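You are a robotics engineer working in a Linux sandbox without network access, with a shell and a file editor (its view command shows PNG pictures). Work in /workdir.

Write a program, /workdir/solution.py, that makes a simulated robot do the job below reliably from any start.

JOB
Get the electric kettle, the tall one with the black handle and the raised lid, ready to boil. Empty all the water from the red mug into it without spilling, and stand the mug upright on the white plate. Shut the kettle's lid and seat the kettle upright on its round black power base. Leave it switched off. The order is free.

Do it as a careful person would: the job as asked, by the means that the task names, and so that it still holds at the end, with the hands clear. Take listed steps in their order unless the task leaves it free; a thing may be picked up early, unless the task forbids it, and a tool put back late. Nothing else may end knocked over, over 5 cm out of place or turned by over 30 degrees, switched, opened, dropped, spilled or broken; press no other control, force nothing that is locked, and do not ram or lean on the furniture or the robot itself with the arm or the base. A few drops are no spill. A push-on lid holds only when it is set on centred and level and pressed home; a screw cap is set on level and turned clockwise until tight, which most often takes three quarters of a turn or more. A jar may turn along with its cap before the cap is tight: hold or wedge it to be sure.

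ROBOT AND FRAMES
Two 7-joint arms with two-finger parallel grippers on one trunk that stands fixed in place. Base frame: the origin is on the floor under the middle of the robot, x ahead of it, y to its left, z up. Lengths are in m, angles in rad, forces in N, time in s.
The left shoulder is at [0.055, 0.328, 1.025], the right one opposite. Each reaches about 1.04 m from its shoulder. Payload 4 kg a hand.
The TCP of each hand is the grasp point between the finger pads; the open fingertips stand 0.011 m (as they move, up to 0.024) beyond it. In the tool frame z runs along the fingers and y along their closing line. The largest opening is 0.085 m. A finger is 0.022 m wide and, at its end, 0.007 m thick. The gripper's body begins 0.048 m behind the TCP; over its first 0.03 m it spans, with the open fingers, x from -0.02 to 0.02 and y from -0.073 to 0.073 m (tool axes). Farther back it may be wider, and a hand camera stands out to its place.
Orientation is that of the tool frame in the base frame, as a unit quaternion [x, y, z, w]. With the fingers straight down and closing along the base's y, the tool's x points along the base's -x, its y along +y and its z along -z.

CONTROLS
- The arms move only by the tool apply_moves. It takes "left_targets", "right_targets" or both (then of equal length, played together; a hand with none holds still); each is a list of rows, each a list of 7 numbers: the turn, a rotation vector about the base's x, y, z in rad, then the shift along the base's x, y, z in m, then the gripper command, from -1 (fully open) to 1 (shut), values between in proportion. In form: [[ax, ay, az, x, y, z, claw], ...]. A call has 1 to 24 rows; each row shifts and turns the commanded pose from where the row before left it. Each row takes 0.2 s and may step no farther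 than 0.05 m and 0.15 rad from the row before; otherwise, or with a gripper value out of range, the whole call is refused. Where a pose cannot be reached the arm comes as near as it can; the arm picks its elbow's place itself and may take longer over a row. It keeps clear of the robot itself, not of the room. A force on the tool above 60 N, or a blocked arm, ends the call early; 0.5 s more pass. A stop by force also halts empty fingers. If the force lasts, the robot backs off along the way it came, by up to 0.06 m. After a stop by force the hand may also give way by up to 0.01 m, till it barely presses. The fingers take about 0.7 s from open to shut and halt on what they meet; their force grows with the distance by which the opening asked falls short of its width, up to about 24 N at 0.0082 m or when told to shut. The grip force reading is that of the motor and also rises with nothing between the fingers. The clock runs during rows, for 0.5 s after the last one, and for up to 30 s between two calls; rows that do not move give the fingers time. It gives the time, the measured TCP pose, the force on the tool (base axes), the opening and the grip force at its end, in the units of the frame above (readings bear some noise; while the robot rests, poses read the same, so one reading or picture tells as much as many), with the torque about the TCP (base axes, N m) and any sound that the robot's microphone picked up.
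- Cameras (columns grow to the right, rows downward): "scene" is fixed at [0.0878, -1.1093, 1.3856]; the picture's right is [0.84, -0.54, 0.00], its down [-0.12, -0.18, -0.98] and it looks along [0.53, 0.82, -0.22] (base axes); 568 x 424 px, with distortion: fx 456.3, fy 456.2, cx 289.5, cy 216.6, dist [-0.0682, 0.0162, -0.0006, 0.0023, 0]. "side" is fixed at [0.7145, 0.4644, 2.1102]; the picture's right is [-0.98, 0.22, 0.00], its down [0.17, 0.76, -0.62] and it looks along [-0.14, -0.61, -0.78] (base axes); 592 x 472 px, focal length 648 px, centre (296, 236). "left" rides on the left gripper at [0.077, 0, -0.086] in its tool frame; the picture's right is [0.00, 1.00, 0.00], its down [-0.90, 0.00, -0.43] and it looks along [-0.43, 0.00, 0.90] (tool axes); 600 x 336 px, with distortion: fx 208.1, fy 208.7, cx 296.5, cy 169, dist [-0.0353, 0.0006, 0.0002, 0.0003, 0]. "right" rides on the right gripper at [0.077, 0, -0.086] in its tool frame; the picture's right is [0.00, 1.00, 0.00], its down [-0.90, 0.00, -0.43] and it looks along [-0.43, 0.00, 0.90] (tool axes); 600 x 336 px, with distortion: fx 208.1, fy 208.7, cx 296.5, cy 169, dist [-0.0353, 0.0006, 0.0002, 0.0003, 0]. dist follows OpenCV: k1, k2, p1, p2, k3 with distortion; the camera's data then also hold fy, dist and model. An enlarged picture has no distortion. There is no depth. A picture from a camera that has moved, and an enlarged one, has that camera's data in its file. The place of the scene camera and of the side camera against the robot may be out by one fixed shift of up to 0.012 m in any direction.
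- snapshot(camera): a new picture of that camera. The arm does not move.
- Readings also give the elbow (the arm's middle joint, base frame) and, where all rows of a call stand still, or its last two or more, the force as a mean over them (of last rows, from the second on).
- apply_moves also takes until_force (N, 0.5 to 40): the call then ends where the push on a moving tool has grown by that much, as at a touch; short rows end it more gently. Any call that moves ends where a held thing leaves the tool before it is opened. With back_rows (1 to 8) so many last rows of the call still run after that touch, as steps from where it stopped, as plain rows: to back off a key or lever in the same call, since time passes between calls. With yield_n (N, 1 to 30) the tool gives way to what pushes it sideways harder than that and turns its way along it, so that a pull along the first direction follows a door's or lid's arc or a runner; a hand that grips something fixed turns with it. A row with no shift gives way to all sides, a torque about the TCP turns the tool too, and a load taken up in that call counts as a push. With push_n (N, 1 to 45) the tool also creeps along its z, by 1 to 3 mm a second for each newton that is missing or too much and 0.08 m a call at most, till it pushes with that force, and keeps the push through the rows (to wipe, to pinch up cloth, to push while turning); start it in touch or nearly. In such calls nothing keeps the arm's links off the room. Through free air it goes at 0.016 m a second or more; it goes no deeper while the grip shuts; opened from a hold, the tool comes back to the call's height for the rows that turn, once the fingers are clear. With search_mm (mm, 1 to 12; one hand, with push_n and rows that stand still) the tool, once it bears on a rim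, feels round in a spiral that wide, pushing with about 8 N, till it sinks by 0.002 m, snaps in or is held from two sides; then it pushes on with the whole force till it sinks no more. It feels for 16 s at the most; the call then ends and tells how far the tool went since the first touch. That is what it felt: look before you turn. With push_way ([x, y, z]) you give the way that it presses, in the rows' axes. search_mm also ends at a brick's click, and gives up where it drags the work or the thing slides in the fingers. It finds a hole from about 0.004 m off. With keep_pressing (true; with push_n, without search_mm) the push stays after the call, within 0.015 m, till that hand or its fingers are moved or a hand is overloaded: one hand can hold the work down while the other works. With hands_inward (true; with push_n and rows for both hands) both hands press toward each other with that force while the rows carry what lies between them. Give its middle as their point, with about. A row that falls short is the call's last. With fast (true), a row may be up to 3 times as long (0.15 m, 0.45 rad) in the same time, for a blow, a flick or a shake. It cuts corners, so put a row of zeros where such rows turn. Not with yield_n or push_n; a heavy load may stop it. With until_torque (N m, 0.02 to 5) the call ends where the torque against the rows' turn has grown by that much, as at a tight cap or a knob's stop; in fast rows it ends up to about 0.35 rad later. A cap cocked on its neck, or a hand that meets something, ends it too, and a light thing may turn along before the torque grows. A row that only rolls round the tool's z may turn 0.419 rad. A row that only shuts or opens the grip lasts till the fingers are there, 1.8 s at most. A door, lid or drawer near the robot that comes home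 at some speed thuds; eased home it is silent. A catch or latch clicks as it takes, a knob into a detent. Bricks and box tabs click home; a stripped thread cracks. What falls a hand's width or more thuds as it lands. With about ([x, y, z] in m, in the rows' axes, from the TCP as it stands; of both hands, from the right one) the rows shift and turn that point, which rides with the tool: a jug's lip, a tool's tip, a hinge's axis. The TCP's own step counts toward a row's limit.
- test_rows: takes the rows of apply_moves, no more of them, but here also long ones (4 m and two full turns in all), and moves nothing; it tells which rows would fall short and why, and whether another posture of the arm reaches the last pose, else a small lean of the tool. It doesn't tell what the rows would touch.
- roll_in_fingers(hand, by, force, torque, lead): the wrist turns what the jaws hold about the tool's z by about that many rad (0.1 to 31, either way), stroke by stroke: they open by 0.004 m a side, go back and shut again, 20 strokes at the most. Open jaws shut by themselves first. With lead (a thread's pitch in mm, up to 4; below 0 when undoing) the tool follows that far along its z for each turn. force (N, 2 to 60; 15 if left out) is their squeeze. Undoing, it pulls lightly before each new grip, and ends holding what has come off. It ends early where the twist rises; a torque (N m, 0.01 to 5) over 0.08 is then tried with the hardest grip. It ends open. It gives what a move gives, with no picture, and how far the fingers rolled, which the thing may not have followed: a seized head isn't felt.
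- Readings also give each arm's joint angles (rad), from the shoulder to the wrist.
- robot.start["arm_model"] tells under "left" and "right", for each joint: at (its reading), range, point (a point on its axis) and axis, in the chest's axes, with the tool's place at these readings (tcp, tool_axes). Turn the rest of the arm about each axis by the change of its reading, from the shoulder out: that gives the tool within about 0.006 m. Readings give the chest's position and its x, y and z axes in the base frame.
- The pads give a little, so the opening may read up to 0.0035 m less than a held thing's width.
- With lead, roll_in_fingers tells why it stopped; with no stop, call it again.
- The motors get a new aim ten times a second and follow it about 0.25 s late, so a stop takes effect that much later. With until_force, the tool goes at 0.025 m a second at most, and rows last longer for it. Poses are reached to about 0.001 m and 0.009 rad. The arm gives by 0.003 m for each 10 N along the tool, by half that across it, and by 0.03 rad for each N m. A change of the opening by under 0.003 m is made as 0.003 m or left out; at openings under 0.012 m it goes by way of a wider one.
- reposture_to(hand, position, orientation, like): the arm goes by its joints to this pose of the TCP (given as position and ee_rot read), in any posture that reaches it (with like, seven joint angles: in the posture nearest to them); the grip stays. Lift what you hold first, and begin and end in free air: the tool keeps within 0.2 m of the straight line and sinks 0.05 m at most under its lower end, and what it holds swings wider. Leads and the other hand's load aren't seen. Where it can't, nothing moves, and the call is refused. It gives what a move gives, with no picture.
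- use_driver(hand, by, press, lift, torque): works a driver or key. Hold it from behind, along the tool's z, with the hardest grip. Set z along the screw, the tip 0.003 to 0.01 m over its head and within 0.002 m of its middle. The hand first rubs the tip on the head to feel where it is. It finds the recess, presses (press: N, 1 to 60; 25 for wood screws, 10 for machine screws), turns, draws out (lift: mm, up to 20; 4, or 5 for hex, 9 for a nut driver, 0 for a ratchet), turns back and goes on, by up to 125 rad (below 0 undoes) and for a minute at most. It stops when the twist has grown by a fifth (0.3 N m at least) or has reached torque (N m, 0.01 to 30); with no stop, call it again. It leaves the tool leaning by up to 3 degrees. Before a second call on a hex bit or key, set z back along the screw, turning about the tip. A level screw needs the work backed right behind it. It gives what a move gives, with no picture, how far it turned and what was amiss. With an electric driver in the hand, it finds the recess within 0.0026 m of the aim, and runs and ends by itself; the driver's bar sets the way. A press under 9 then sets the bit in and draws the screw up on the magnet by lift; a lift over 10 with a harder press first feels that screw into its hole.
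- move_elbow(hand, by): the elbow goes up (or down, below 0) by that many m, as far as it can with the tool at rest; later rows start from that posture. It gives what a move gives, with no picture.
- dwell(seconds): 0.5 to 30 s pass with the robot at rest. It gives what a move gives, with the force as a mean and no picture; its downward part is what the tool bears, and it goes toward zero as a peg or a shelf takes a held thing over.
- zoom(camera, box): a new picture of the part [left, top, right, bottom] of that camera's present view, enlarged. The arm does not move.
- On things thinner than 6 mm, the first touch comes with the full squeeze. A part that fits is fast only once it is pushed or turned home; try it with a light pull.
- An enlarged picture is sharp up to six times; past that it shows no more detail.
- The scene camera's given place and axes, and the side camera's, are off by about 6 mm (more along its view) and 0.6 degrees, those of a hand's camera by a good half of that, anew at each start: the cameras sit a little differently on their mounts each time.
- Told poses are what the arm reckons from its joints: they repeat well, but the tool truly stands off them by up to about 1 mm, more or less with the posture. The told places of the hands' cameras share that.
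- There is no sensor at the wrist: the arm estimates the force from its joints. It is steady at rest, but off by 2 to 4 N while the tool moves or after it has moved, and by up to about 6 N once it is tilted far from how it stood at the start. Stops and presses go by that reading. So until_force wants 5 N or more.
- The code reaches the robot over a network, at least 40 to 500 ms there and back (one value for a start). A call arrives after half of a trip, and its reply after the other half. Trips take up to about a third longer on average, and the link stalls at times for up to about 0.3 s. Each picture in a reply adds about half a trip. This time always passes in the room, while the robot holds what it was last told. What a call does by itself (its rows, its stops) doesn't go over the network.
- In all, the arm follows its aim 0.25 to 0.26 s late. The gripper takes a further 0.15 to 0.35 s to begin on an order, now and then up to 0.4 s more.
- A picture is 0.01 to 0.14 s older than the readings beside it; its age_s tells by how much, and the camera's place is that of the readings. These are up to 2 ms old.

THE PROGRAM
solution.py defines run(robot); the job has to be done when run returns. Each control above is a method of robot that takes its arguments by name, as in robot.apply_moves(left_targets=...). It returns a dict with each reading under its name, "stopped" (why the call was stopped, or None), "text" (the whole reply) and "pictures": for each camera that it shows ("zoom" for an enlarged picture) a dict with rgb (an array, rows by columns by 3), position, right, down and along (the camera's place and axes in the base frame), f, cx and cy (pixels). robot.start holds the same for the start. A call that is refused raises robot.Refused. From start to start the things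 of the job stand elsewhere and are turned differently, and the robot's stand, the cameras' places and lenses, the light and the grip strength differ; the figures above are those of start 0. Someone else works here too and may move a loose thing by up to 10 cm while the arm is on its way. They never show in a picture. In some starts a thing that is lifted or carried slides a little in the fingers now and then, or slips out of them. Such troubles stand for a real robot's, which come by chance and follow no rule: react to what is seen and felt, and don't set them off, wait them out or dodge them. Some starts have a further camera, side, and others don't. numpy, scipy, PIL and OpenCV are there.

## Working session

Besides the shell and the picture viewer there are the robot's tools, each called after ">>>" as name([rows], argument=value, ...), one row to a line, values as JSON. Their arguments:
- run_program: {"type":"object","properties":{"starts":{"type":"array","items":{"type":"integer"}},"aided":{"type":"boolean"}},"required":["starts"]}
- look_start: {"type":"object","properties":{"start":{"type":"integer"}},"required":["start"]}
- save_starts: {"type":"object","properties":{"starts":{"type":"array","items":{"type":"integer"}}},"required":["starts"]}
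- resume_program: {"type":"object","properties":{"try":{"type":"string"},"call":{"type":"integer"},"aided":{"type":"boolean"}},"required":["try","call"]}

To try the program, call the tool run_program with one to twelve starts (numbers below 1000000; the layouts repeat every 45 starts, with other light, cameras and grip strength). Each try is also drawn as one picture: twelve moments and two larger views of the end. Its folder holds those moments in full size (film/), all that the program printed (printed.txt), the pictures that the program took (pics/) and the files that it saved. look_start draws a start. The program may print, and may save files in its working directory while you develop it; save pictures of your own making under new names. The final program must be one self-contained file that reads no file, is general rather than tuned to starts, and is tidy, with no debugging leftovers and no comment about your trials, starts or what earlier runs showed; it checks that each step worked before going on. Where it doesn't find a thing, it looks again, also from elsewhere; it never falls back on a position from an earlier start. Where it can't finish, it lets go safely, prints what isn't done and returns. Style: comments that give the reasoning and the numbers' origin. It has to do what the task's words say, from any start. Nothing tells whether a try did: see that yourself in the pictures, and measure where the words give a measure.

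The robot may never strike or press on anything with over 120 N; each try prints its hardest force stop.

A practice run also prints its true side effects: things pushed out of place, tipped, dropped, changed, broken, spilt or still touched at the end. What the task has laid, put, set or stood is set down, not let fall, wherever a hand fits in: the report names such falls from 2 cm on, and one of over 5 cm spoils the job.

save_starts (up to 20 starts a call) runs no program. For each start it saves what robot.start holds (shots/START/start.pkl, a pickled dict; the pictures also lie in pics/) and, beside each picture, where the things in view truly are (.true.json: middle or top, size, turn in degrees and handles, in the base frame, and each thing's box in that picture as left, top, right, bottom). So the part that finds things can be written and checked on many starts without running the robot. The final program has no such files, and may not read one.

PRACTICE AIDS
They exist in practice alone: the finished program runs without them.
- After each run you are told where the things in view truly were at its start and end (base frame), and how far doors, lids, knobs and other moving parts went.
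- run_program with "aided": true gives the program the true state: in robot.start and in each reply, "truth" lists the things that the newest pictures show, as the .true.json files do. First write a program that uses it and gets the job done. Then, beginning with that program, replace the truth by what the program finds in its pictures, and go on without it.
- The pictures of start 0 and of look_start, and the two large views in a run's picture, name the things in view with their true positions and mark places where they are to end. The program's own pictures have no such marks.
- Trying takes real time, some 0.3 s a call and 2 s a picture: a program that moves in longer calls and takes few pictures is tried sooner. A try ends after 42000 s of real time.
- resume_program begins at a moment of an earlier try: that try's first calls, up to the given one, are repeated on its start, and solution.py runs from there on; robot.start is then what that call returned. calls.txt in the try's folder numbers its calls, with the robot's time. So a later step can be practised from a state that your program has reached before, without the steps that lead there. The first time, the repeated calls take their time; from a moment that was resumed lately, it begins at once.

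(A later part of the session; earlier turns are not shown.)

```bash
cd /workdir && cat src/a_geometry.py src/b_things.py src/c_arm.py
```

```text
"""Empty the red mug into the kettle, stand it on the plate, shut the lid and seat the kettle.

The things are found with the hand cameras, by fitting their measured shapes to the pictures.
The right hand does the work; the left one watches, and helps where it reaches better.
Every move is picked from many candidates with a model of the arm and of what stands around.
Lengths are in m and angles in rad. A pose is a 4 x 4 matrix in the base frame.
"""
from collections import namedtuple
from itertools import product

import cv2
import numpy as np
from scipy.spatial import ConvexHull
from scipy.spatial.distance import cdist
from scipy.spatial.transform import Rotation

DEG = np.pi / 180
UP = np.array([0.0, 0.0, 1.0])
COUNTER = 0.92  # height of the worktop


class Failed(Exception):
    """A step cannot be finished; the message says why."""


# ---------------------------------------------------------------- geometry

def norm(v):
    return np.sqrt(np.einsum("...i,...i", v, v))


def unit(v):
    v = np.asarray(v, float)
    return v / (norm(v)[..., None] + 1e-12)


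def wrap(angle):
    return (angle + np.pi) % (2 * np.pi) - np.pi


def heading(azimuth):
    return np.stack([np.cos(azimuth), np.sin(azimuth), np.zeros_like(azimuth)], -1)


def bearing(v):
    return np.arctan2(v[..., 1], v[..., 0])


def pose(place=(0, 0, 0), turn=(0, 0, 0)):
    """Poses from places and rotation vectors."""
    place, turn = np.broadcast_arrays(np.asarray(place, float), np.asarray(turn, float))
    out = np.zeros(place.shape[:-1] + (4, 4))
    matrices = Rotation.from_rotvec(turn.reshape(-1, 3).copy()).as_matrix()
    out[..., :3, :3] = matrices.reshape(place.shape + (3,))
    out[..., :3, 3] = place
    out[..., 3, 3] = 1
    return out


def standing(place, yaw=0.0):
    return pose(place, np.multiply.outer(yaw, UP))


def aimed(place, azimuth, pitch):
    """The tool pointing along an azimuth and pitched down, with its camera on top."""
    level = pose(turn=np.pi * unit([1, 0, 1]))
    return standing(place, azimuth) @ pose(turn=np.multiply.outer(pitch, [0, 1, 0])) @ level


def origin(frame):
    return frame[..., :3, 3]


def yaw_of(frame):
    return bearing(frame[..., :3, 0])


def tilt_of(frame):
    return np.arccos(np.clip(frame[..., 2, 2], -1, 1))


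def inverse(frame):
    return np.linalg.inv(frame)


def apply(frame, points):
    """Points (n x 3) of a frame, or of each of many frames, in the base frame."""
    return points @ np.swapaxes(frame[..., :3, :3], -1, -2) + frame[..., None, :3, 3]


def shifted(frame, by):
    return pose(by) @ frame


def backed(tool, by):
    return tool @ pose([0, 0, -by])


def turned(frame, about, turn):
    about = np.asarray(about, float)
    return pose(about, turn) @ pose(-about) @ frame


def turn_between(first, last):
    change = last[..., :3, :3] @ np.swapaxes(first[..., :3, :3], -1, -2)
    return Rotation.from_matrix(change.reshape(-1, 3, 3)).as_rotvec().reshape(change.shape[:-1])


def alike(first, last, shift, turn):
    return norm(origin(last) - origin(first)) < shift and norm(turn_between(first, last)) < turn


def line(first, last, steps):
    """Poses on the straight way from first (left out) to last, along a new last list axis."""
    first, last = np.broadcast_arrays(first, last)
    part = np.linspace(0, 1, steps + 1)[1:, None]
    out = pose(turn=turn_between(first, last)[..., None, :] * part) @ first[..., None, :, :]
    out[..., :3, 3] = origin(first)[..., None, :] + (origin(last) - origin(first))[..., None, :] * part
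    return out


def route(keys, steps):
    """Straight legs through key poses, the first one included."""
    keys = np.broadcast_arrays(*keys)
    legs = [line(a, b, n) for a, b, n in zip(keys, keys[1:], steps)]
    return np.concatenate([keys[0][..., None, :, :]] + legs, -3)


def choices(*values):
    """All combinations of the values, as one flat array for each."""
    return [grid.ravel() for grid in np.meshgrid(*values, indexing="ij")]


def circle(radius, height, count):
    return radius * heading(np.arange(count) * 2 * np.pi / count) + height * UP


def resampled(corners, step):
    """Points at even steps along a polyline."""
    run = np.r_[0, np.cumsum(norm(np.diff(corners, axis=0)))]
    at = np.linspace(0, run[-1], int(run[-1] / step) + 2)
    return np.column_stack([np.interp(at, run, column) for column in corners.T])


def spheres(centres, radius):
    centres = np.asarray(centres, float).reshape(-1, 3)
    return np.column_stack([centres, np.full(len(centres), radius)])


def placed_spheres(rows, frame):
    return np.column_stack([apply(frame, rows[:, :3]), rows[:, 3]])


def to_polyline(points, corners):
    nearest = np.inf
    for a, b in zip(corners, corners[1:]):
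        along = np.clip((points - a) @ (b - a) / ((b - a) @ (b - a)), 0, 1)
        nearest = np.minimum(nearest, norm(points - a - along[..., None] * (b - a)))
    return nearest


def to_cylinder(points, radius, low, high):
    """Signed distance to a solid cylinder round the z axis."""
    out = np.hypot(points[..., 0], points[..., 1]) - radius
    over = np.maximum(low - points[..., 2], points[..., 2] - high)
    return np.hypot(np.maximum(out, 0), np.maximum(over, 0)) + np.minimum(np.maximum(out, over), 0)


# ---------------------------------------------------------------- edges
# An edge is a row of numbers: a point, the edge's direction there, a direction that leads out across
# it, its cue, and whether it shows only as part of the thing's outline.

# What the colour does on the way out across an edge, as weights of red, green and blue.
RED, WHITE, DARK, ANY = range(4)
CUES = np.array([[-0.8, 0.4, 0.4], [0, -0.5, -0.5], [1.3, 0.3, -0.6], [0, 0, 0]])
SPACING = 0.005


def edges(points, along, outward, cue, outline):
    return np.column_stack([points, along, outward, np.full((len(points), 2), [cue, outline])])


def ring(radius, height, cue, outline=False):
    outward = circle(1, 0, int(2 * np.pi * radius / SPACING))
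    return edges(radius * outward + height * UP, np.cross(UP, outward), outward, cue, outline)


def flanks(wall, eye, cue):
    """The two lines along which a round wall (rows of height and radius) turns away from the eye."""
    z, radius = resampled(wall, SPACING).T
    slope = np.gradient(radius, z)
    half = np.arccos(np.clip((radius + slope * (eye[2] - z)) / norm(eye[:2]), -1, 1))
    seen = (half > 0.3) & (half < np.pi - 0.3)
    z, radius, slope, half = (np.tile(column[seen], 2)[:, None] for column in (z, radius, slope, half))
    outward = heading(bearing(eye) + half[:, 0] * np.repeat([1, -1], seen.sum()))
    return edges(radius * outward + z * UP, UP + slope * outward, outward, cue, True)


def tube(corners, thick, wide, eye, cue, outline):
    """The two sides of a handle in the x-z plane, whose oval section has these half axes."""
    middle = resampled(corners, SPACING)
    along = unit(np.gradient(middle, axis=0))
    across = unit(np.cross(along, eye - middle))
    scale = np.array([thick, wide, thick])
    offset = scale * unit(scale * across)
    return np.vstack([edges(middle + side * offset, along, side * across, cue, outline) for side in (1, -1)])


def placed(rows, frame):
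    turn = frame[:3, :3].T
    return np.column_stack([apply(frame, rows[:, :3]), rows[:, 3:6] @ turn, rows[:, 6:9] @ turn, rows[:, 9:]])


# ---------------------------------------------------------------- the things
# Sizes are measured on enlarged pictures. Each thing's frame lies in the middle of its foot,
# with z up and x toward its handle. REACH is the radius of a ball round its middle that holds all
# of it; AROUND is how much free worktop is counted on beside it.

class Thing:
    HANDLE = None

    def __init__(self):
        self.pose = None

    @property
    def place(self):
        return origin(self.pose)

    @property
    def middle(self):
        return self.place + self.pose[:3, 2] * self.HEIGHT / 2

    def distance(self, points):
        """Signed distance of points in the base frame to the thing."""
        return self.solid((points - self.place) @ self.pose[:3, :3])


# A handle's bar is gripped at a place, with the TCP a little short of it. The hand comes at a skew to
# either side of the handle's direction, at one of the pitches (the first is best), and is rolled so
# that the inner finger is the upper one (all in degrees). The fingers go in opened to gap and shut to width.
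Grip = namedtuple("Grip", "place short skew pitches roll gap width")


class Vessel(Thing):
    """A thing that is carried by its handle.

    FOOT is the radius that it stands on. It weighs WEIGHT (N) when it is set down, sags by about SAG
    in the fingers, and is lifted by RISE at a time, which lets it tip by no more than 10 degrees.
    """

    def sagged(self):
        """Its pose in its own former frame after it has sagged about the grip."""
        return turned(np.eye(4), self.GRIP.place, [0, -self.SAG, 0])

    def bottom(self, frame):
        return origin(frame)[..., 2] - self.FOOT * np.sin(tilt_of(frame))

    def at_height(self, frame, bottom):
        return shifted(frame, (bottom - self.bottom(frame))[..., None] * UP)

    def landing(self, hanging, rest):
        """How it meets its resting place if it hangs aslant: with the foot's lowest point in place."""
        frame = standing([0, 0, 0], yaw_of(rest) - yaw_of(hanging)) @ hanging
        low = -self.FOOT * unit((inverse(rest) @ frame)[..., 2:3, :3] * [1, 1, 0])
        return shifted(frame, (apply(rest, low) - apply(frame, low))[..., 0, :])


class Mug(Vessel):
    name = "mug"
    RADIUS, HEIGHT, REACH, AROUND, FOOT = 0.039, 0.095, 0.09, 0.09, 0.037
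    HANDLE = np.array([[0.041, 0, 0.073], [0.0463, 0, 0.081], [0.053, 0, 0.083], [0.0624, 0, 0.0786],
                       [0.070, 0, 0.068], [0.072, 0, 0.0575], [0.0696, 0, 0.0475], [0.0633, 0, 0.036],
                       [0.056, 0, 0.0265], [0.047, 0, 0.0204], [0.0395, 0, 0.014]])
    GRIP = Grip([0.0695, 0, 0.056], 0.007, 100, [25, 18, 35], 0, 0.024, 0.013)
    MARK = 0.0966, [(0.0385, WHITE)], RED
    WEIGHT, SAG, RISE = 2, 11 * DEG, 0.015

    def carried(self, frame):
        """It is kept level, however it sags in the fingers."""
        return standing(origin(frame), yaw_of(frame))

    def solid(self, points):
        return np.minimum(to_cylinder(points, self.RADIUS, 0, self.HEIGHT), to_polyline(points, self.HANDLE) - 0.0045)

    def edges(self, eye):
        wall = np.array([[0.007, 0.0381], [0.09, 0.0399]])
        return np.vstack([ring(0.0382, 0.0966, WHITE), ring(0.0381, 0.006, RED, True), flanks(wall, eye, RED),
                          tube(self.HANDLE, 0.0046, 0.0072, eye, RED, True)])

    def hull(self):
        wall = [circle(self.RADIUS - 0.004, z, 14) for z in np.linspace(0.004, self.HEIGHT - 0.004, 5)]
        return np.vstack([spheres(wall, 0.005), spheres(resampled(self.HANDLE, 0.015), 0.007)])


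class Kettle(Vessel):
    name = "kettle"
    RADIUS, HEIGHT, REACH, AROUND, FOOT = 0.0675, 0.215, 0.23, 0.12, 0.064
    WALL = np.array([[0.014, 0.067], [0.05, 0.0675], [0.10, 0.0657], [0.165, 0.0603], [0.215, 0.055]])  # z, radius
    HANDLE = np.array([[0.060, 0, 0.207], [0.092, 0, 0.2045], [0.105, 0, 0.197], [0.1124, 0, 0.182],
                       [0.115, 0, 0.073], [0.108, 0, 0.059], [0.096, 0, 0.051], [0.070, 0, 0.0454]])
    # Rolled fingers meet the round bar one above the other, like a fork, and so bear the kettle's
    # leverage. They are kept flat and high in the loop, where it could not slide far down or off them.
    GRIP = Grip([0.113, 0, 0.157], -0.002, 94, [8, 14, 22], 25, 0.055, 0.038)
    GRIP_TO_TURN = Grip([0.1135, 0, 0.15], 0.003, 94, [40, 30, 50, 20], 0, 0.046, 0.026)
    MARK = 0.215, [(0.0525, DARK), (0.058, WHITE)], DARK
    WEIGHT, SAG, RISE = 17, 4 * DEG, 0.03
    SWITCH = np.array([[0.070, 0, 0.022], [0.108, 0, 0.023]])
    SPOUT = np.array([[-0.052, 0, 0.195], [-0.062, 0, 0.211]])
    HINGE = np.array([0.0595, 0, 0.219])
    KNOB = np.array([-0.016, 0, 0.026])  # its top, from the middle of the lid
    RAISED = 82 * DEG

    def __init__(self):
        super().__init__()
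        self.lid = self.RAISED

    def carried(self, frame):
        """It is left to hang as it does: levelling it would only pry the fingers apart."""
        return frame

    def lid_frame(self):
        """The middle of the lid in the kettle's frame; z is the lid's outer side."""
        return pose(self.HINGE, [0, self.lid, 0]) @ pose([-0.057, 0, 0])

    def solid(self, points):
        on_lid = apply(inverse(self.lid_frame()), points)
        dome = 0.009 * np.maximum(1 - (norm(on_lid[..., :2]) / 0.057) ** 2, 0)
        return np.minimum.reduce([
            to_cylinder(points, np.interp(points[..., 2], *self.WALL.T), 0, self.HEIGHT),
            to_polyline(points, self.HANDLE) - 0.013,
            to_polyline(points, self.SWITCH) - 0.011,
            to_polyline(points, self.SPOUT) - 0.007,
            np.maximum(to_cylinder(on_lid, 0.057, -0.002, dome), -0.047 - on_lid[..., 0]),  # cut off at the spout
            to_cylinder(on_lid - self.KNOB, 0.012, -0.02, 0)])

    def edges(self, eye):
        lid = ring(0.057, 0, ANY)
        return np.vstack([
            ring(0.0538, self.HEIGHT, DARK), ring(0.0565, self.HEIGHT, WHITE),  # the bright rim
            ring(0.0567, 0.201, ANY), ring(0.0607, 0.165, ANY),  # the chrome band
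            ring(0.0668, 0.014, ANY), flanks(self.WALL, eye, ANY), tube(self.HANDLE, 0.0098, 0.0164, eye, ANY, False),
            placed(lid[lid[:, 0] > -0.043], self.lid_frame())])

    def hull(self):
        wall = [circle(radius - 0.011, z, 12) for z, radius in self.WALL]
        rest = np.vstack([resampled(self.HANDLE, 0.03), self.SWITCH, self.SPOUT])
        return np.vstack([spheres(wall, 0.013), spheres(rest, 0.013)])


class Plate(Thing):
    name = "plate"
    RADIUS, HEIGHT, REACH, AROUND = 0.1, 0.0208, 0.1, 0.03
    FLOOR = 0.0065
    MARK = 0.0208, [(0.0997, WHITE)], WHITE
    spot = np.zeros(3)  # where the mug is to stand, from the middle

    def solid(self, points):
        return to_cylinder(points, self.RADIUS, 0, self.HEIGHT)

    def edges(self, eye):
        return ring(0.0997, self.HEIGHT, WHITE)

    def seat(self):
        return standing(self.place + self.spot + self.FLOOR * UP)


class Base(Thing):
    name = "power base"
    RADIUS, HEIGHT, REACH, AROUND = 0.078, 0.023, 0.08, 0.02
    FLOOR = 0.016
    MARK = 0.02, [(0.0774, DARK)], DARK

    def solid(self, points):
        return to_cylinder(points, self.RADIUS, 0, self.HEIGHT)

    def edges(self, eye):
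        return np.vstack([ring(0.0774, 0.0226, DARK, True), ring(0.078, 0.002, DARK, True), ring(0.067, 0.0158, ANY)])

    def seat(self):
        return self.pose @ pose(self.FLOOR * UP, [0, 0, -yaw_of(self.pose)])


class Spot(Thing):
    """A free place on the worktop."""
    name = "worktop"

    def __init__(self, place):
        self.pose = standing(place)

    def seat(self):
        return self.pose


class Outline(Thing):
    """Edges that are looked for on their own, and that hide nothing."""

    def solid(self, points):
        return np.ones(points.shape[:-1])


class RaisedLid(Outline):
    """The part of the raised lid's rim that stands well clear of the kettle."""

    def __init__(self, kettle):
        self.pose = kettle.pose @ kettle.lid_frame()

    def edges(self, eye):
        rim = ring(0.057, 0, ANY)
        return rim[(rim[:, 0] > -0.043) & (rim[:, 0] < 0.03)]


class Fingers(Outline):
    """The light strips on top of a hand's open pads. They show where its camera truly sits."""
    TOP, INNER, OUTER, ROOT = 0.011, 0.0442, 0.0494, -0.0261

    def __init__(self, arm):
        self.pose = arm.pose

    def edges(self, eye):
        parts = []
        for side in (-1, 1):
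            for across, outward in ((self.INNER, -side), (self.OUTER, side)):
                points = np.linspace([self.TOP, side * across, self.ROOT + 0.004], [self.TOP, side * across, -0.003], 24)
                parts.append(edges(points, [UP] * 24, [[0, outward, 0]] * 24, WHITE, False))
            points = np.linspace([self.TOP, side * 0.046, self.ROOT], [self.TOP, side * 0.048, self.ROOT], 12)
            parts.append(edges(points, [[0, 1, 0]] * 12, [-UP] * 12, WHITE, False))
        return np.vstack(parts)


# ---------------------------------------------------------------- the arms

OPEN = 0.085
UPPER_ARM, FOREARM, WRIST = 0.421, 0.314, 0.31  # from the shoulder to the elbow, the wrist's centre and the TCP
ARM_WEIGHTS = 19.5, 19.2, 10.1  # the arm's own weight (N), lumped at the elbow, the wrist and the TCP
SHOULDER_TORQUE, WRIST_TORQUE = 34.5, 7.9  # reckoned with these weights, the motors give way past this (N m)


def fingertip(gap):
    """How far the fingertips stand beyond the TCP; they swing forward as they close."""
    return np.interp(gap, [0, 0.025, 0.047, 0.07, OPEN], [0.0245, 0.024, 0.021, 0.016, 0.011])


def hand_hull(gap):
    """Spheres (x, y, z, radius) in the tool frame that cover the hand, measured on side views."""
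    tip, half = fingertip(gap), gap / 2
    x, y, z = choices([-0.005, 0.005], [-1, 1], [0.006, 0.018, 0.030])
    parts = [spheres(np.column_stack([x, y * (half + 0.0065), tip - z]), 0.0065)]
    x, y = choices([-0.006, 0.006], [-1, 1])
    knuckle, root = np.array([half + 0.015, tip - 0.051]), np.array([0.046 + 0.12 * gap, -0.072])
    for across, back in (knuckle, (knuckle + root) / 2, root):
        parts.append(spheres(np.column_stack([x, y * across, np.full(4, back)]), 0.013))
    x, y = choices([-0.012, 0, 0.012], [-0.014, 0, 0.014])
    return np.vstack(parts + [
        spheres(np.column_stack([x, y, np.full(9, -0.058)]), 0.010),  # palm
        spheres([[0, 0, -0.085]], 0.030),
        spheres([[0, 0, z] for z in (-0.115, -0.15, -0.19, -0.23, -0.27)], 0.042),
        spheres([[0, 0, -WRIST]], 0.055),
        spheres([[0.079, 0, -0.095], [-0.043, 0, -0.088], [-0.043, 0, -0.108]], 0.021),  # camera, its weight
        spheres([[0.053, y, -0.152] for y in (-0.03, 0, 0.03)], 0.021)])  # the wrist's own camera housing


class Chain:
    """One arm's kinematics, for many postures at once."""

    def __init__(self, start, side):
        model = start["arm_model"][side]
        chest = pose(start["chest position"])
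        chest[:3, :3] = np.transpose(start["chest axes"])
        tool = pose(model["tcp"], Rotation.from_matrix(np.transpose(model["tool_axes"])).as_rotvec())
        self.tool = chest @ tool
        self.rest = np.array(model["at"])
        self.low, self.high = np.transpose(model["range"])
        self.points = apply(chest, np.array(model["point"]))
        self.axes = unit(np.array(model["axis"]) @ chest[:3, :3].T)
        self.cross = np.cross(np.eye(3), self.axes[:, None])
        self.shoulder = self.points[1]
        tool, _, axes = self.forward(np.zeros((1, 7)))
        self.upright, self.senses = tool[0, :3, :3], axes[0].sum(1).round()

    def forward(self, angles):
        """The tool's poses, and the joints' places and axes, for n x 7 angles."""
        count, change = len(angles), angles - self.rest
        turn, shift = np.tile(np.eye(3), (count, 1, 1)), np.zeros((count, 3))
        points, axes = np.empty((count, 7, 3)), np.empty((count, 7, 3))
        for i, cross in enumerate(self.cross):
            points[:, i], axes[:, i] = turn @ self.points[i] + shift, turn @ self.axes[i]
            angle = change[:, i, None, None]
            turn = turn @ (np.eye(3) + np.sin(angle) * cross + (1 - np.cos(angle)) * (cross @ cross))
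            shift = points[:, i] - turn @ self.points[i]
        moved = np.tile(np.eye(4), (count, 1, 1))
        moved[:, :3, :3], moved[:, :3, 3] = turn, shift
        return moved @ self.tool, points, axes

    def solve(self, angles, goal, rounds):
        """Damped least squares. Like the robot, it spends the spare joint on turning the joints least."""
        for left in range(rounds, -1, -1):
            tool, points, axes = self.forward(angles)
            twist = np.cross(tool[:, :3, :3], goal[..., :3, :3], axis=-2).sum(-1) / 2
            error = np.hstack([origin(goal) - origin(tool), WRIST * twist])
            if not left:
                flipped = np.einsum("...ij,...ij", tool[:, :3, :3], goal[..., :3, :3]) < 1
                return angles, norm(error) + flipped
            jacobian = np.concatenate([np.cross(axes, origin(tool)[:, None] - points), WRIST * axes], 2)
            weights = np.linalg.solve(np.swapaxes(jacobian, 1, 2) @ jacobian + 1e-4 * np.eye(6), error[..., None])
            step = (jacobian @ weights)[..., 0]
            step *= np.minimum(1, 0.4 / (np.abs(step).max(1, keepdims=True) + 1e-9))
            angles = np.clip(angles + step, self.low, self.high)

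    def postures(self, goals, swing, bend):
        """Postures for n poses, with the elbow swung left from its highest place and the wrist bent to a side (+-1).

        Shoulder and wrist are nearly ball joints, each a turn about z, y and z; a few steps do the rest.
        """
        def ball(turn, sign):
            return (np.arctan2(sign * turn[:, 1, 2], sign * turn[:, 0, 2]), sign * np.arccos(np.clip(turn[:, 2, 2], -1, 1)),
                    np.arctan2(sign * turn[:, 2, 1], -sign * turn[:, 2, 0]))

        wrist = origin(backed(goals, WRIST)) - self.shoulder
        span, out, aside = norm(wrist), unit(wrist), unit(np.cross(UP, wrist))
        lean = np.cos(swing)[:, None] * np.cross(out, aside) + np.sin(swing)[:, None] * aside
        along = np.clip((UPPER_ARM ** 2 + span ** 2 - FOREARM ** 2) / (2 * UPPER_ARM * span), -1, 1)[:, None]
        upper, hinge = along * out + np.sqrt(1 - along ** 2) * lean, np.cross(lean, out)
        elbow = np.arccos(np.clip((span ** 2 - UPPER_ARM ** 2 - FOREARM ** 2) / (2 * UPPER_ARM * FOREARM), -1, 1))
        at_shoulder = np.stack([np.cross(hinge, upper), hinge, upper], -1)
        at_elbow = at_shoulder @ pose(turn=np.outer(elbow, [0, 1, 0]))[:, :3, :3]
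        at_wrist = np.swapaxes(at_elbow, 1, 2) @ goals[:, :3, :3] @ self.upright.T
        leans_back = np.abs(wrap(bearing(upper) - bearing(out))) > 120 * DEG
        angles = np.column_stack([*ball(at_shoulder, 1 - 2 * leans_back), elbow, *ball(at_wrist, bend)])
        return self.solve(np.clip(angles * self.senses, self.low, self.high), goals, 4)[0]

    def easiest(self, goal):
        """The least twisted posture for one pose with the elbow up."""
        return min(self.postures(np.array([goal, goal]), np.zeros(2), np.array([1, -1])), key=norm)

    def follow(self, angles, paths):
        """Postures along n paths, and each path's least distance to a joint's end (-1: not followed)."""
        postures, slack = np.zeros(paths.shape[:2] + (7,)), np.full(len(paths), np.inf)
        alive = np.arange(len(paths))
        for i in range(paths.shape[1]):
            before = angles
            angles, error = self.solve(angles, paths[alive, i], 4)
            # Near a singular posture the joints race; such a path is as bad as one out of reach.
            kept = (error < 0.004) & (np.abs(angles - before).max(1, initial=0) < 0.9)
            # The elbow's last 0.35 rad before it is straight add under 0.012 m of reach.
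            ends = np.minimum(np.minimum(angles - self.low, self.high - angles).min(1, initial=9), angles[:, 3] - 0.35)
            postures[alive, i], slack[alive] = angles, np.where(kept, np.minimum(slack[alive], ends), -1)
            angles, alive = angles[kept], alive[kept]
            if not len(alive):
                break
        return postures, slack

    def strain(self, angles, weight, centre):
        """The share of its strength that the most burdened joint needs for the arm and a load at this centre."""
        tool, joints, axes = self.forward(angles.reshape(-1, 7))
        loads = list(zip((*ARM_WEIGHTS, weight), (joints[:, 3], joints[:, 5], origin(tool), centre.reshape(-1, 3))))
        shares = []
        for i, limit, borne in ((1, SHOULDER_TORQUE, loads), (4, WRIST_TORQUE, loads[2:]), (5, WRIST_TORQUE, loads[2:])):
            moment = np.cross(sum(force * (place - joints[:, i]) for force, place in borne), UP)
            shares.append(np.abs((moment * axes[:, i]).sum(-1)) / limit)
        return np.max(shares, 0).reshape(angles.shape[:-1])

    def links(self, angles):
        """Centres of spheres of 0.055 m along the upper arm's outer half and the forearm."""
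        joints = self.forward(angles.reshape(-1, 7))[1]
        part = np.linspace(0, 1, 5)[:, None]
        pieces = [joints[:, None, a] + part * (joints[:, None, b] - joints[:, None, a]) for a, b in ((2, 3), (3, 5))]
        return np.concatenate(pieces, 1).reshape(angles.shape[:-1] + (10, 3))


class Arm:
    """One arm: its last readings and its elementary moves."""

    def __init__(self, robot, side):
        self.robot, self.side = robot, side
        self.chain = Chain(robot.start, side)
        self.claw = -1.0
        self.load = self.hold = None  # the thing held, and its pose in the tool frame
        self.heard = ""
        self.read(robot.start)

    def read(self, reply):
        def reading(name):
            return np.array(reply[f"{self.side}_{name}"], float)

        self.pose = pose(reading("position"), Rotation.from_quat(reading("ee_rot")).as_rotvec())
        self.angles, self.force = reading("joint angles"), reading("ft_force")
        self.gap = float(reading("finger_gap"))
        self.heard += " ".join(row for row in reply["text"].splitlines() if row.startswith("heard"))
        if self.load:
            self.load.pose = self.pose @ self.hold
        return reply

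    def hull(self):
        return np.vstack([placed_spheres(hand_hull(self.gap), self.pose), spheres(self.chain.links(self.angles), 0.055)])

    def rows(self, path, step, turn):
        """Rows of even speed from the present pose through the poses of a path."""
        keys = np.concatenate([self.pose[None], np.reshape(path, (-1, 4, 4))])
        turns = turn_between(keys[:-1], keys[1:])
        spans = np.maximum(norm(np.diff(origin(keys), axis=0)) / step, norm(turns) / turn) + 1e-6
        run = np.r_[0, np.cumsum(spans)]
        # The speed rises and falls over two rows, so that water and loads stay calm.
        speed = np.ones(int(np.ceil(run[-1])) + 2)
        speed[[0, -1]] = 0.35
        at = np.cumsum(speed) * run[-1] / speed.sum()
        leg = np.clip(np.searchsorted(run, at) - 1, 0, len(spans) - 1)
        part = ((at - run[leg]) / spans[leg])[:, None]
        poses = pose(turn=turns[leg] * part) @ keys[leg]
        poses[:, :3, 3] = origin(keys[leg]) + part * (origin(keys[leg + 1]) - origin(keys[leg]))
        return self.steps(poses)

    def steps(self, poses):
        poses = np.concatenate([self.pose[None], poses])
        moves = np.hstack([turn_between(poses[:-1], poses[1:]), np.diff(origin(poses), axis=0)])
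        return [[*map(float, move), self.claw] for move in moves]

    def play(self, rows, **options):
        """Runs rows; returns why the arm stopped early, or None."""
        for part in np.array_split(np.arange(len(rows)), -(-len(rows) // 24)):
            targets = {f"{self.side}_targets": [rows[i] for i in part]}
            reply = self.read(self.robot.apply_moves(**targets, **options))
            if reply["stopped"]:
                return reply["stopped"]
        return None

    def move(self, path, step=0.03, turn=0.1, **options):
        return self.play(self.rows(path, step, turn), **options)

    def at(self, goal):
        return alike(self.pose, goal, 0.008, 0.06)

    def set_gap(self, gap):
        self.claw = float(np.clip(1 - 2 * gap / OPEN, -1, 1))
        self.play([[0.0] * 6 + [self.claw]])

    def rest(self, seconds):
        self.read(self.robot.dwell(seconds=seconds))

    def can_follow(self, path):
        """The robot's own verdict on a path from here, since it picks its elbow itself."""
        picked = path[np.unique(np.linspace(0, len(path) - 1, 24).round().astype(int))]
        reply = self.robot.test_rows(**{f"{self.side}_targets": self.steps(picked)})
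        return "would fall short" not in reply["text"]

    def reposture(self, angles, goal=None):
        goal = self.chain.forward(angles[None])[0][0] if goal is None else goal
        try:
            self.read(self.robot.reposture_to(
                hand=self.side, position=origin(goal).tolist(), like=angles.tolist(),
                orientation=Rotation.from_matrix(goal[:3, :3]).as_quat().tolist()))
        except self.robot.Refused:
            return False
        return self.at(goal)
```

```bash
cd /workdir && cat src/d_plan.py
```

```text
# ---------------------------------------------------------------- planning

# A stretch of each of n candidate moves: the tool's poses (n x m), the opening, the thing held with its
# n poses in the tool frame, the things that may come nearer than usual and how near, the weight borne.
Leg = namedtuple("Leg", "path gap load near weight", defaults=(None, {}, 0))
Plan = namedtuple("Plan", "cost arm paths angles gap")
# Ways to hold a thing: its n poses in the tool frame with their costs, and the openings before and on it.
Grasps = namedtuple("Grasps", "thing holds costs gap width")

ROOM, EASE = 0.012, 0.04  # the least clearance allowed, and the one past which more is worth nothing
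TOUCH = -1.0  # the clearance allowed to a thing that is meant to be touched
BACK = 0.08  # from this far back the hand goes in for a grasp
HIGH = 1.33  # the raised lid ends at 1.24, and a change of posture may sink the tool by 0.05
POUR = 112 * DEG  # the mug runs dry at about 100 degrees

# Places high over the front of the worktop from which a hand sees it: TCP, azimuth, pitch.
# The first one is where the hand waits and watches while the other one works.
LOOKOUTS = {side: [aimed(place, azimuth * DEG, pitch * DEG) for place, azimuth, pitch in rows] for side, rows in {
    "right": [([0.45, -0.58, 1.36], 30, 30), ([0.45, -0.33, 1.35], 0, 50), ([0.50, -0.06, 1.35], 10, 50),
              ([0.58, -0.30, 1.35], -30, 45), ([0.45, -0.62, 1.35], -5, 45)],
    "left": [([0.52, 0.36, 1.36], -62, 20), ([0.40, 0.24, 1.38], -40, 35), ([0.60, 0.30, 1.33], -75, 18)]}.items()}


def pitch_of(tool):
    return np.arcsin(np.clip(-tool[..., 2, 2], -1, 1))


def raised(arm, tool):
    """The tool taken up above all things; made less steep, and drawn in, as the arm needs to get there."""
    outward = heading(bearing(origin(tool) - arm.chain.shoulder))
    steep = np.maximum(pitch_of(tool) - 55 * DEG, 0)
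    tool = turned(tool, origin(tool), steep[..., None] * np.cross(outward, UP))
    lift = np.maximum(HIGH - origin(tool)[..., 2], 0)[..., None] * UP
    wrist = origin(backed(tool, WRIST)) + lift - arm.chain.shoulder
    span = np.sqrt(np.maximum(0.66 ** 2 - wrist[..., 2] ** 2, 0.3 ** 2))
    excess = np.maximum(norm(wrist[..., :2]) - span, 0)
    return shifted(tool, lift - excess[..., None] * heading(bearing(wrist)))


def approach(arm, grasps):
    """Down from above, then in along the fingers."""
    grasp = grasps.thing.pose @ inverse(grasps.holds)
    ready = backed(grasp, BACK)
    return [Leg(route([raised(arm, ready), ready], [4]), grasps.gap),
            Leg(line(ready, grasp, 8), grasps.gap, None, {grasps.thing: -0.001})]


def retreat(arm, grasp, gap, thing):
    ready = backed(grasp, BACK)
    return [Leg(route([grasp, ready, raised(arm, ready)], [4, 4])[:, 1:], gap, None, {thing: TOUCH})]


def spread(legs, index):
    """Legs repeated so that each candidate can go on in several ways."""
    return [leg._replace(path=leg.path[index], load=leg.load and (leg.load[0], leg.load[1][index])) for leg in legs]


class Planner:
    """Makes candidates for each step and ranks those that the arm can follow without touching."""

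    def __init__(self, arms, things):
        self.arms, self.things = arms, things
        self.mug, self.kettle, self.plate, self.base = things
        self.whim = 0.0  # how far chance may upset the ranking, so that a plan that has failed is not made again
        self.random = np.random.default_rng(0)
        self.waiting = {}  # for each arm, the spheres that cover the other one at its first lookout
        for arm, other in zip(arms, arms[::-1]):
            tool = LOOKOUTS[other.side][0]
            hull = np.vstack([placed_spheres(hand_hull(OPEN), tool),
                              spheres(other.chain.links(other.chain.easiest(tool)), 0.055)])
            self.waiting[arm] = np.vstack([hull[hull[:, 3] > 0.02], spheres(origin(backed(tool, 0.035)), 0.07)])

    def stray(self, centres, radii):
        """How deep spheres dip into unknown space.

        Only the room between the robot and the things is known to be free. Beyond it stand walls
        and appliances, taken to be up to 0.35 m tall.
        """
        edge = [thing.place + circle(thing.RADIUS + thing.AROUND, 0, 16) for thing in self.things]
        outline = ConvexHull(np.vstack(edge + [[[0, 0.7, 0], [0, -0.7, 0]]])[:, :2]).equations
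        outside = (centres[..., :2] @ outline[:, :2].T + outline[:, 2]).max(-1)
        return np.maximum(np.minimum(outside, COUNTER + 0.35 - centres[..., 2]) + radii, 0)

    def snug(self, hull):
        """Clearances for a move out of a tight spot: what is near the spheres already may stay as near."""
        rooms = {thing: (thing.distance(hull[:, :3]) - hull[:, 3]).min() - 0.003 for thing in self.things}
        return {thing: room for thing, room in rooms.items() if room < ROOM}

    def judge(self, arm, centres, radii, near):
        """The cost of spheres along each of n paths: infinite if they come too near to anything."""
        spare = np.full(centres.shape[:-1], np.inf)
        radii, tight = np.broadcast_to(radii, spare.shape), np.zeros(spare.shape, bool)
        for thing in self.things:
            if near.get(thing) != TOUCH:
                close = norm(centres - thing.middle) < thing.REACH + EASE + radii
                room = thing.distance(centres[close]) - radii[close]
                tight[close] |= room < near.get(thing, ROOM)
                if thing not in near:
                    spare[close] = np.minimum(spare[close], room)
        big, other = radii > 0.03, self.waiting[arm]
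        tight[big] |= (cdist(centres[big], other[:, :3]) - other[:, 3]).min(1) - radii[big] < 0.04
        cost = 25 * np.maximum(EASE - spare.min((1, 2)), 0) + 25 * self.stray(centres, radii).max((1, 2))
        return np.where(tight.any((1, 2)), np.inf, cost)

    def weigh(self, arm, legs, cost):
        """Adds to the costs what the hand and its load meet along the legs."""
        cost = cost.copy()
        for leg in legs:
            wrist = origin(backed(leg.path, WRIST))
            span = norm(wrist - arm.chain.shoulder)
            # The arm folds to 0.24 m and stretches to 0.735 m; the trunk stands behind x = 0.1.
            cost[((span < 0.24) | (span > 0.725) | (wrist[..., 0] < 0.12)).any(1)] = np.inf
        worst = np.zeros(len(cost))
        for leg in legs:
            hand, near = hand_hull(leg.gap), {**leg.near, **({leg.load[0]: TOUCH} if leg.load else {})}
            alive = np.flatnonzero(np.isfinite(cost + worst))
            for part in np.array_split(alive, len(alive) // 200 + 1) if len(alive) else []:
                centres = apply(leg.path[part], hand[:, :3])
                added = self.judge(arm, centres, hand[:, 3], near)
                added[(centres[..., 2] - hand[:, 3]).min((1, 2)) < COUNTER + 0.01] = np.inf
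                if leg.load:
                    hull, frames = leg.load[0].hull(), leg.path[part] @ leg.load[1][part, None]
                    added = np.maximum(added, self.judge(arm, apply(frames, hull[:, :3]), hull[:, 3], near))
                worst[part] = np.maximum(worst[part], added)
        return cost + worst

    def openings(self, arm, tools, swings):
        """Postures in which to begin at n poses: for each, the pose's number, its angles and its cost.

        A straight move from the present posture is the cheapest; others take a move by the joints.
        """
        postures, slack = arm.chain.follow(np.tile(arm.angles, (len(tools), 1)), line(arm.pose, tools, 12))
        direct = np.flatnonzero(slack > 0.1)
        index, swing, bend = choices(np.arange(len(tools)), np.array(swings) * DEG, [1, -1])
        return (np.r_[direct, index], np.vstack([postures[direct, -1], arm.chain.postures(tools[index], swing, bend)]),
                np.r_[0 * direct, 0.3 + 0.2 * np.abs(swing)])

    def burden(self, arm, legs, postures):
        """The cost of the arm's postures along the legs: what its links meet, and what its joints must do."""
        links = arm.chain.links(postures)
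        cost = self.judge(arm, links, 0.055, {leg.load[0]: TOUCH for leg in legs if leg.load})
        # An elbow that hangs out to the side sweeps over what stands beside the robot.
        cost += np.interp(links[..., 4, 2].min(1), [1.05, 1.13, 1.3], [30, 1, 0])
        # Where the wrist is nearly straight its joints race, and the robot may take another way than this one.
        cost += 3 * np.maximum(np.abs(np.diff(postures, axis=1)).max((1, 2)) - 0.55, 0)
        strain = np.zeros(len(cost))
        for leg, angles in zip(legs, np.split(postures, np.cumsum([leg.path.shape[1] for leg in legs]), 1)):
            if leg.weight:
                centres = origin(leg.path @ leg.load[1][:, None])
                strain = np.maximum(strain, arm.chain.strain(angles, leg.weight, centres).max(1))
        return cost + np.interp(strain, [0.9, 0.97, 1, 1.08], [0, 0.7, 2.5, 20], right=np.inf)

    def rank(self, arm, legs, cost, from_here=False):
        """The best plans among candidates, best first; from_here keeps the arm's present posture."""
        cost = self.weigh(arm, legs, cost + self.whim * self.random.random(len(cost)))
        order = np.argsort(cost)[:np.isfinite(cost).sum()]
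        # With the elbow swung aside, the joints' bearings take part of a heavy load off their motors.
        swings = [0, 30, -30, 55, -55] if any(leg.weight > 10 for leg in legs) else [0, 30, -30]
        found, size = [], 200 if from_here else 40
        for picked in [order[first:first + size] for first in range(0, len(order), size)][:8]:
            if len(found) >= 6 and cost[picked[0]] > found[0].cost - 0.3:
                break
            paths = np.concatenate([leg.path[picked] for leg in legs], 1)
            if from_here:
                index, seeds, added = np.arange(len(picked)), np.tile(arm.angles, (len(picked), 1)), np.zeros(len(picked))
            else:
                index, seeds, added = self.openings(arm, paths[:, 0], swings)
            postures, slack = arm.chain.follow(seeds, paths[index])
            good = slack > (0 if from_here else 0.1)
            if good.any():
                picked, postures = picked[index[good]], postures[good]
                totals = cost[picked] + added[good] + 3 * np.maximum(0.5 - slack[good], 0)
                totals += self.burden(arm, spread(legs, picked), postures)
                found += [Plan(total, arm, [leg.path[i] for leg in legs], angles[0], legs[0].gap)
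                          for total, i, angles in zip(totals, picked, postures) if np.isfinite(total)]
                found.sort(key=lambda plan: plan.cost)
        return found

    def fetch(self, arm, grasps, uses, sag=np.eye(4)):
        """Plans that take a thing and go on with one of the moves that uses(arm, tool, hold) offers."""
        legs = approach(arm, grasps)
        keep = np.flatnonzero(np.isfinite(self.weigh(arm, legs, grasps.costs)))
        if not len(keep):
            return []
        index, more, added = uses(arm, legs[-1].path[keep, -1], grasps.holds[keep] @ sag)
        return self.rank(arm, spread(legs, keep[index]) + more, grasps.costs[keep[index]] + added)

    def go_on(self, arm, uses):
        """The same for a thing that is held already."""
        _, (first, *legs), cost = uses(arm, arm.pose[None], arm.hold[None])
        snug = self.snug(placed_spheres(hand_hull(arm.gap), arm.pose))
        near = {**first.near, **{thing: min(room, first.near.get(thing, ROOM)) for thing, room in snug.items()}}
        return self.rank(arm, [first._replace(near=near), *legs], cost, from_here=True)

    def exits(self, arm):
        """Ways for an empty hand out from between the things and up.

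        A finger in a handle's loop leaves it most freely on a flat way; so flat ways come first.
        """
        slope, length = choices(np.array([0, 0.5, 1, 1.6]) * pitch_of(arm.pose), [0.07, 0.11, 0.04, 0])
        way = np.sin(slope)[:, None] * UP - np.cos(slope)[:, None] * heading(bearing(arm.pose[:3, 2]))
        clear = shifted(arm.pose, length[:, None] * way)
        near = self.snug(placed_spheres(hand_hull(arm.gap), arm.pose))
        legs = [Leg(line(arm.pose, clear, 8), arm.gap, None, near), Leg(line(clear, raised(arm, clear), 8), arm.gap)]
        return self.rank(arm, legs, np.abs(slope - 0.5 * pitch_of(arm.pose)) + 5 * np.abs(length - 0.08), from_here=True)

    # Both vessels are taken by the upright part of the handle, from the side, with one finger
    # through the loop. The jaws then close in the plane in which the weight tries to tip them and
    # hold by their shape, and the hand stays far from the water. It comes in a little from the
    # outside, which keeps its knuckle off the wall.

    def by_handle(self, thing, grip):
        side, pitch = choices([-1, 1], np.array(grip.pitches) * DEG)
        tool = backed(aimed(grip.place, side * grip.skew * DEG, pitch), grip.short) @ standing([0, 0, 0], side * grip.roll * DEG)
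        return Grasps(thing, inverse(tool), 2 * np.abs(pitch - grip.pitches[0] * DEG), grip.gap, grip.width)

    def by_body(self):
        """Across the mug's top from any side but those where a finger would meet the handle."""
        azimuth, pitch = choices(np.r_[-50:51:10, 130:231:10] * DEG, np.array([40, 55, 70, 89]) * DEG)
        tool = backed(aimed([0, 0, Mug.HEIGHT - 0.02], azimuth, pitch), 0.002)
        costs = np.abs(np.sin(azimuth)) + 0.5 * np.abs(pitch - 55 * DEG)
        return Grasps(self.mug, inverse(tool), costs, OPEN, 2 * Mug.RADIUS)

    def swivels(self, grasps, yaw):
        """Turning a thing where it stands, as near to a yaw as one grasp allows; None if it is there."""
        thing = grasps.thing
        wanted = wrap(yaw - yaw_of(thing.pose))
        turns = wanted + np.arange(-360, 361, 10) * DEG
        turns = turns[(np.abs(wrap(turns - wanted)) < abs(wanted) - 15 * DEG) & (np.abs(turns) < 200 * DEG)]
        costs = 3 * np.abs(wrap(turns - wanted)) + 0.2 * np.abs(turns)
        near = self.snug(placed_spheres(thing.hull(), thing.pose))

        def uses(arm, tool, hold):
            index, pick = choices(np.arange(len(tool)), np.arange(len(turns)))
            turning = standing([0, 0, 0], np.outer(turns[pick], np.linspace(0, 1, 11)[1:]))
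            path = thing.pose @ turning @ inverse(hold[index])[:, None]
            legs = [Leg(path, grasps.width, (thing, hold[index]), near)]
            return index, legs + retreat(arm, path[:, -1], grasps.gap, thing), costs[pick]
        return uses if len(turns) else None

    # A carry has three legs, after each of which there is a look, and a fourth that does the work.

    def pours(self, arm, tool, hold):
        """The mug goes up, to the kettle, and through the tilt, over the lip opposite its handle."""
        step = 15 if len(tool) > 1 else 5  # with a single hold there is time for a finer choice
        index, yaw, side, extra, detour = choices(
            np.arange(len(tool)), np.arange(-180, 180, step) * DEG, np.array([0, -20, 20, -40, 40]) * DEG,
            [0, 0.015, 0.035], [0.05, 0.13])
        tool, hold = tool[index], hold[index]
        mug = tool @ hold
        way = -heading(yaw + side)
        tilts = np.linspace(0, POUR, 9)
        # At first the water clings to the mug's wall and runs back along it, so the lip begins beyond
        # the middle of the mouth; later the water flies on, and the lip draws back. It stays as low
        # as the mug's wall allows over the kettle's rim.
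        ahead = np.interp(tilts, [60 * DEG, 90 * DEG], [0.01, -0.012])
        height = 0.014 + np.maximum(np.minimum(Mug.HEIGHT * np.cos(tilts), (ahead + 0.057) / np.tan(tilts + 1e-6)), 0.006)
        mouth = apply(self.kettle.pose, Kettle.HEIGHT * UP[None]) + extra[:, None] * UP
        lip = mouth[:, None] + ahead[:, None] * way[:, None] + height[:, None] * UP
        from_lip = standing(-Mug.RADIUS * way - Mug.HEIGHT * UP, yaw)
        tilting = pose(lip, np.cross(UP, way)[:, None] * tilts[:, None]) @ from_lip[:, None]
        beside = shifted(tilting[:, 0], -detour[:, None] * way)
        lifted = self.mug.at_height(self.mug.carried(mug), origin(beside)[:, 2])
        grip, load, width = inverse(hold)[:, None], (self.mug, hold), Mug.GRIP.width
        near = self.snug(placed_spheres(self.mug.hull(), self.mug.pose))
        last_look = np.concatenate([line(beside, tilting[:, 0], 2), tilting[:, 1:3]], 1)
        legs = [Leg(route([mug, self.mug.carried(mug), lifted], [1, 4]) @ grip, width, load, {self.kettle: 0.005, **near}),
                Leg(line(lifted, beside, 7) @ grip, width, load),
                Leg(last_look @ grip, width, load, {self.kettle: 0.009}),
                Leg(tilting[:, 3:] @ grip, width, load, {self.kettle: 0.009})]
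        return index, legs, 40 * extra + 0.2 * np.abs(wrap(yaw - yaw_of(mug))) + 1.2 * np.abs(side) + detour

    def deliveries(self, thing, dish):
        """A vessel goes onto its dish, low over the worktop where there is room, and the hand away.

        The last look may be taken a little short of a far dish. If the shoulder then yields at full reach,
        the dish takes the last few newtons off it.
        """
        def uses(arm, tool, hold):
            reach = (dish.place - arm.chain.shoulder) * [1, 1, 0]
            heights = [0.04, 0.135, 0.34] if thing is self.mug else [0.04, 0.135]  # over a dish, the mug, the lid
            index, yaw, bow, height, short = choices(
                np.arange(len(tool)), np.arange(-180, 180, 10) * DEG, [0, 0.06, 0.12, -0.1], heights,
                [0, 0.03] if norm(reach) > 0.8 else [0])
            tool, hold = tool[index], hold[index]
            now = tool @ hold
            landed = thing.landing(thing.carried(now), dish.seat() @ standing([0, 0, 0], yaw))
            hover = shifted(landed, 0.03 * UP - short[:, None] * unit(reach))
            level = np.maximum.reduce([COUNTER + height, thing.bottom(now), thing.bottom(hover)])
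            lifted, over = thing.at_height(thing.carried(now), level), thing.at_height(hover, level)
            aside = np.cross(UP, unit(origin(over) - origin(lifted)))
            middle = shifted(line(lifted, over, 2)[:, 0], bow[:, None] * aside)
            grip, load, width, weight = inverse(hold)[:, None], (thing, hold), thing.GRIP.width, thing.WEIGHT
            near = {**self.snug(placed_spheres(thing.hull(), thing.pose)), dish: TOUCH}
            legs = [Leg(route([now, thing.carried(now), lifted], [1, 2]) @ grip, width, load, near, weight),
                    Leg(line(lifted, middle, 6) @ grip, width, load, near, weight),
                    Leg(route([middle, over, hover], [6, 3])[:, 1:] @ grip, width, load, {dish: TOUCH}, weight),
                    Leg(line(hover, landed, 1) @ grip, width, load, {self.plate: TOUCH, self.base: TOUCH})]
            cost = 2 * np.abs(bow) + 20 * (height - 0.04) + 0.15 * np.abs(wrap(yaw - yaw_of(now)))
            if thing is self.mug:  # a handle that points at a near power base would stand in the kettle's way
                to_base = self.base.place - dish.place
                cost += np.interp(norm(to_base), [0.16, 0.22], [5, 0.3]) * np.maximum(np.cos(yaw - bearing(to_base)), 0)
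            else:  # a handle at 130 degrees to the line of reach keeps the arm's own weight farthest in
                awry = np.abs(np.abs(wrap(yaw - bearing(reach))) - 130 * DEG)
                cost += max(norm(reach) - 0.72, 0) * (12 * awry + 100 * (0.03 - short))
            return index, legs + retreat(arm, landed @ grip[:, 0], thing.GRIP.gap, thing), cost
        return uses

    # The lid falls shut once it is pushed a little way, and latches when its knob is pressed.

    def nudges(self, arm):
        kettle = self.kettle
        azimuth, pitch = choices(np.arange(-120, 121, 15) * DEG, np.array([25, 40, 55]) * DEG)
        way = -kettle.pose[:3, 0]
        edge = apply(kettle.pose @ kettle.lid_frame(), np.array([[-0.02, 0, 0]]))[0]
        touch = backed(aimed(edge, azimuth, pitch), fingertip(0) - 0.005)
        ready, past = shifted(touch, -0.065 * way), shifted(touch, 0.03 * way)
        legs = [Leg(route([raised(arm, ready), ready], [4]), 0), Leg(line(ready, past, 4), 0, None, {kettle: TOUCH}),
                Leg(line(past, raised(arm, past), 2), 0, None, {kettle: TOUCH})]
        return self.rank(arm, legs, 0.5 * (1 - np.cos(azimuth - bearing(way))) + np.abs(pitch - 40 * DEG))

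    def presses(self, arm):
        kettle = self.kettle
        azimuth, pitch = choices(np.arange(-120, 121, 15) * DEG, np.array([35, 45, 55, 65]) * DEG)
        knob = apply(kettle.pose @ kettle.lid_frame(), Kettle.KNOB[None])[0]
        touch = backed(aimed(knob + 0.007 * UP, azimuth, pitch), fingertip(0) - 0.003)
        ready = shifted(touch, 0.035 * UP)
        legs = [Leg(route([raised(arm, ready), ready], [2]), 0), Leg(line(ready, touch, 2), 0, None, {kettle: TOUCH}),
                Leg(line(touch, raised(arm, ready), 2), 0, None, {kettle: TOUCH})]
        return self.rank(arm, legs, np.abs(pitch - 60 * DEG))
```

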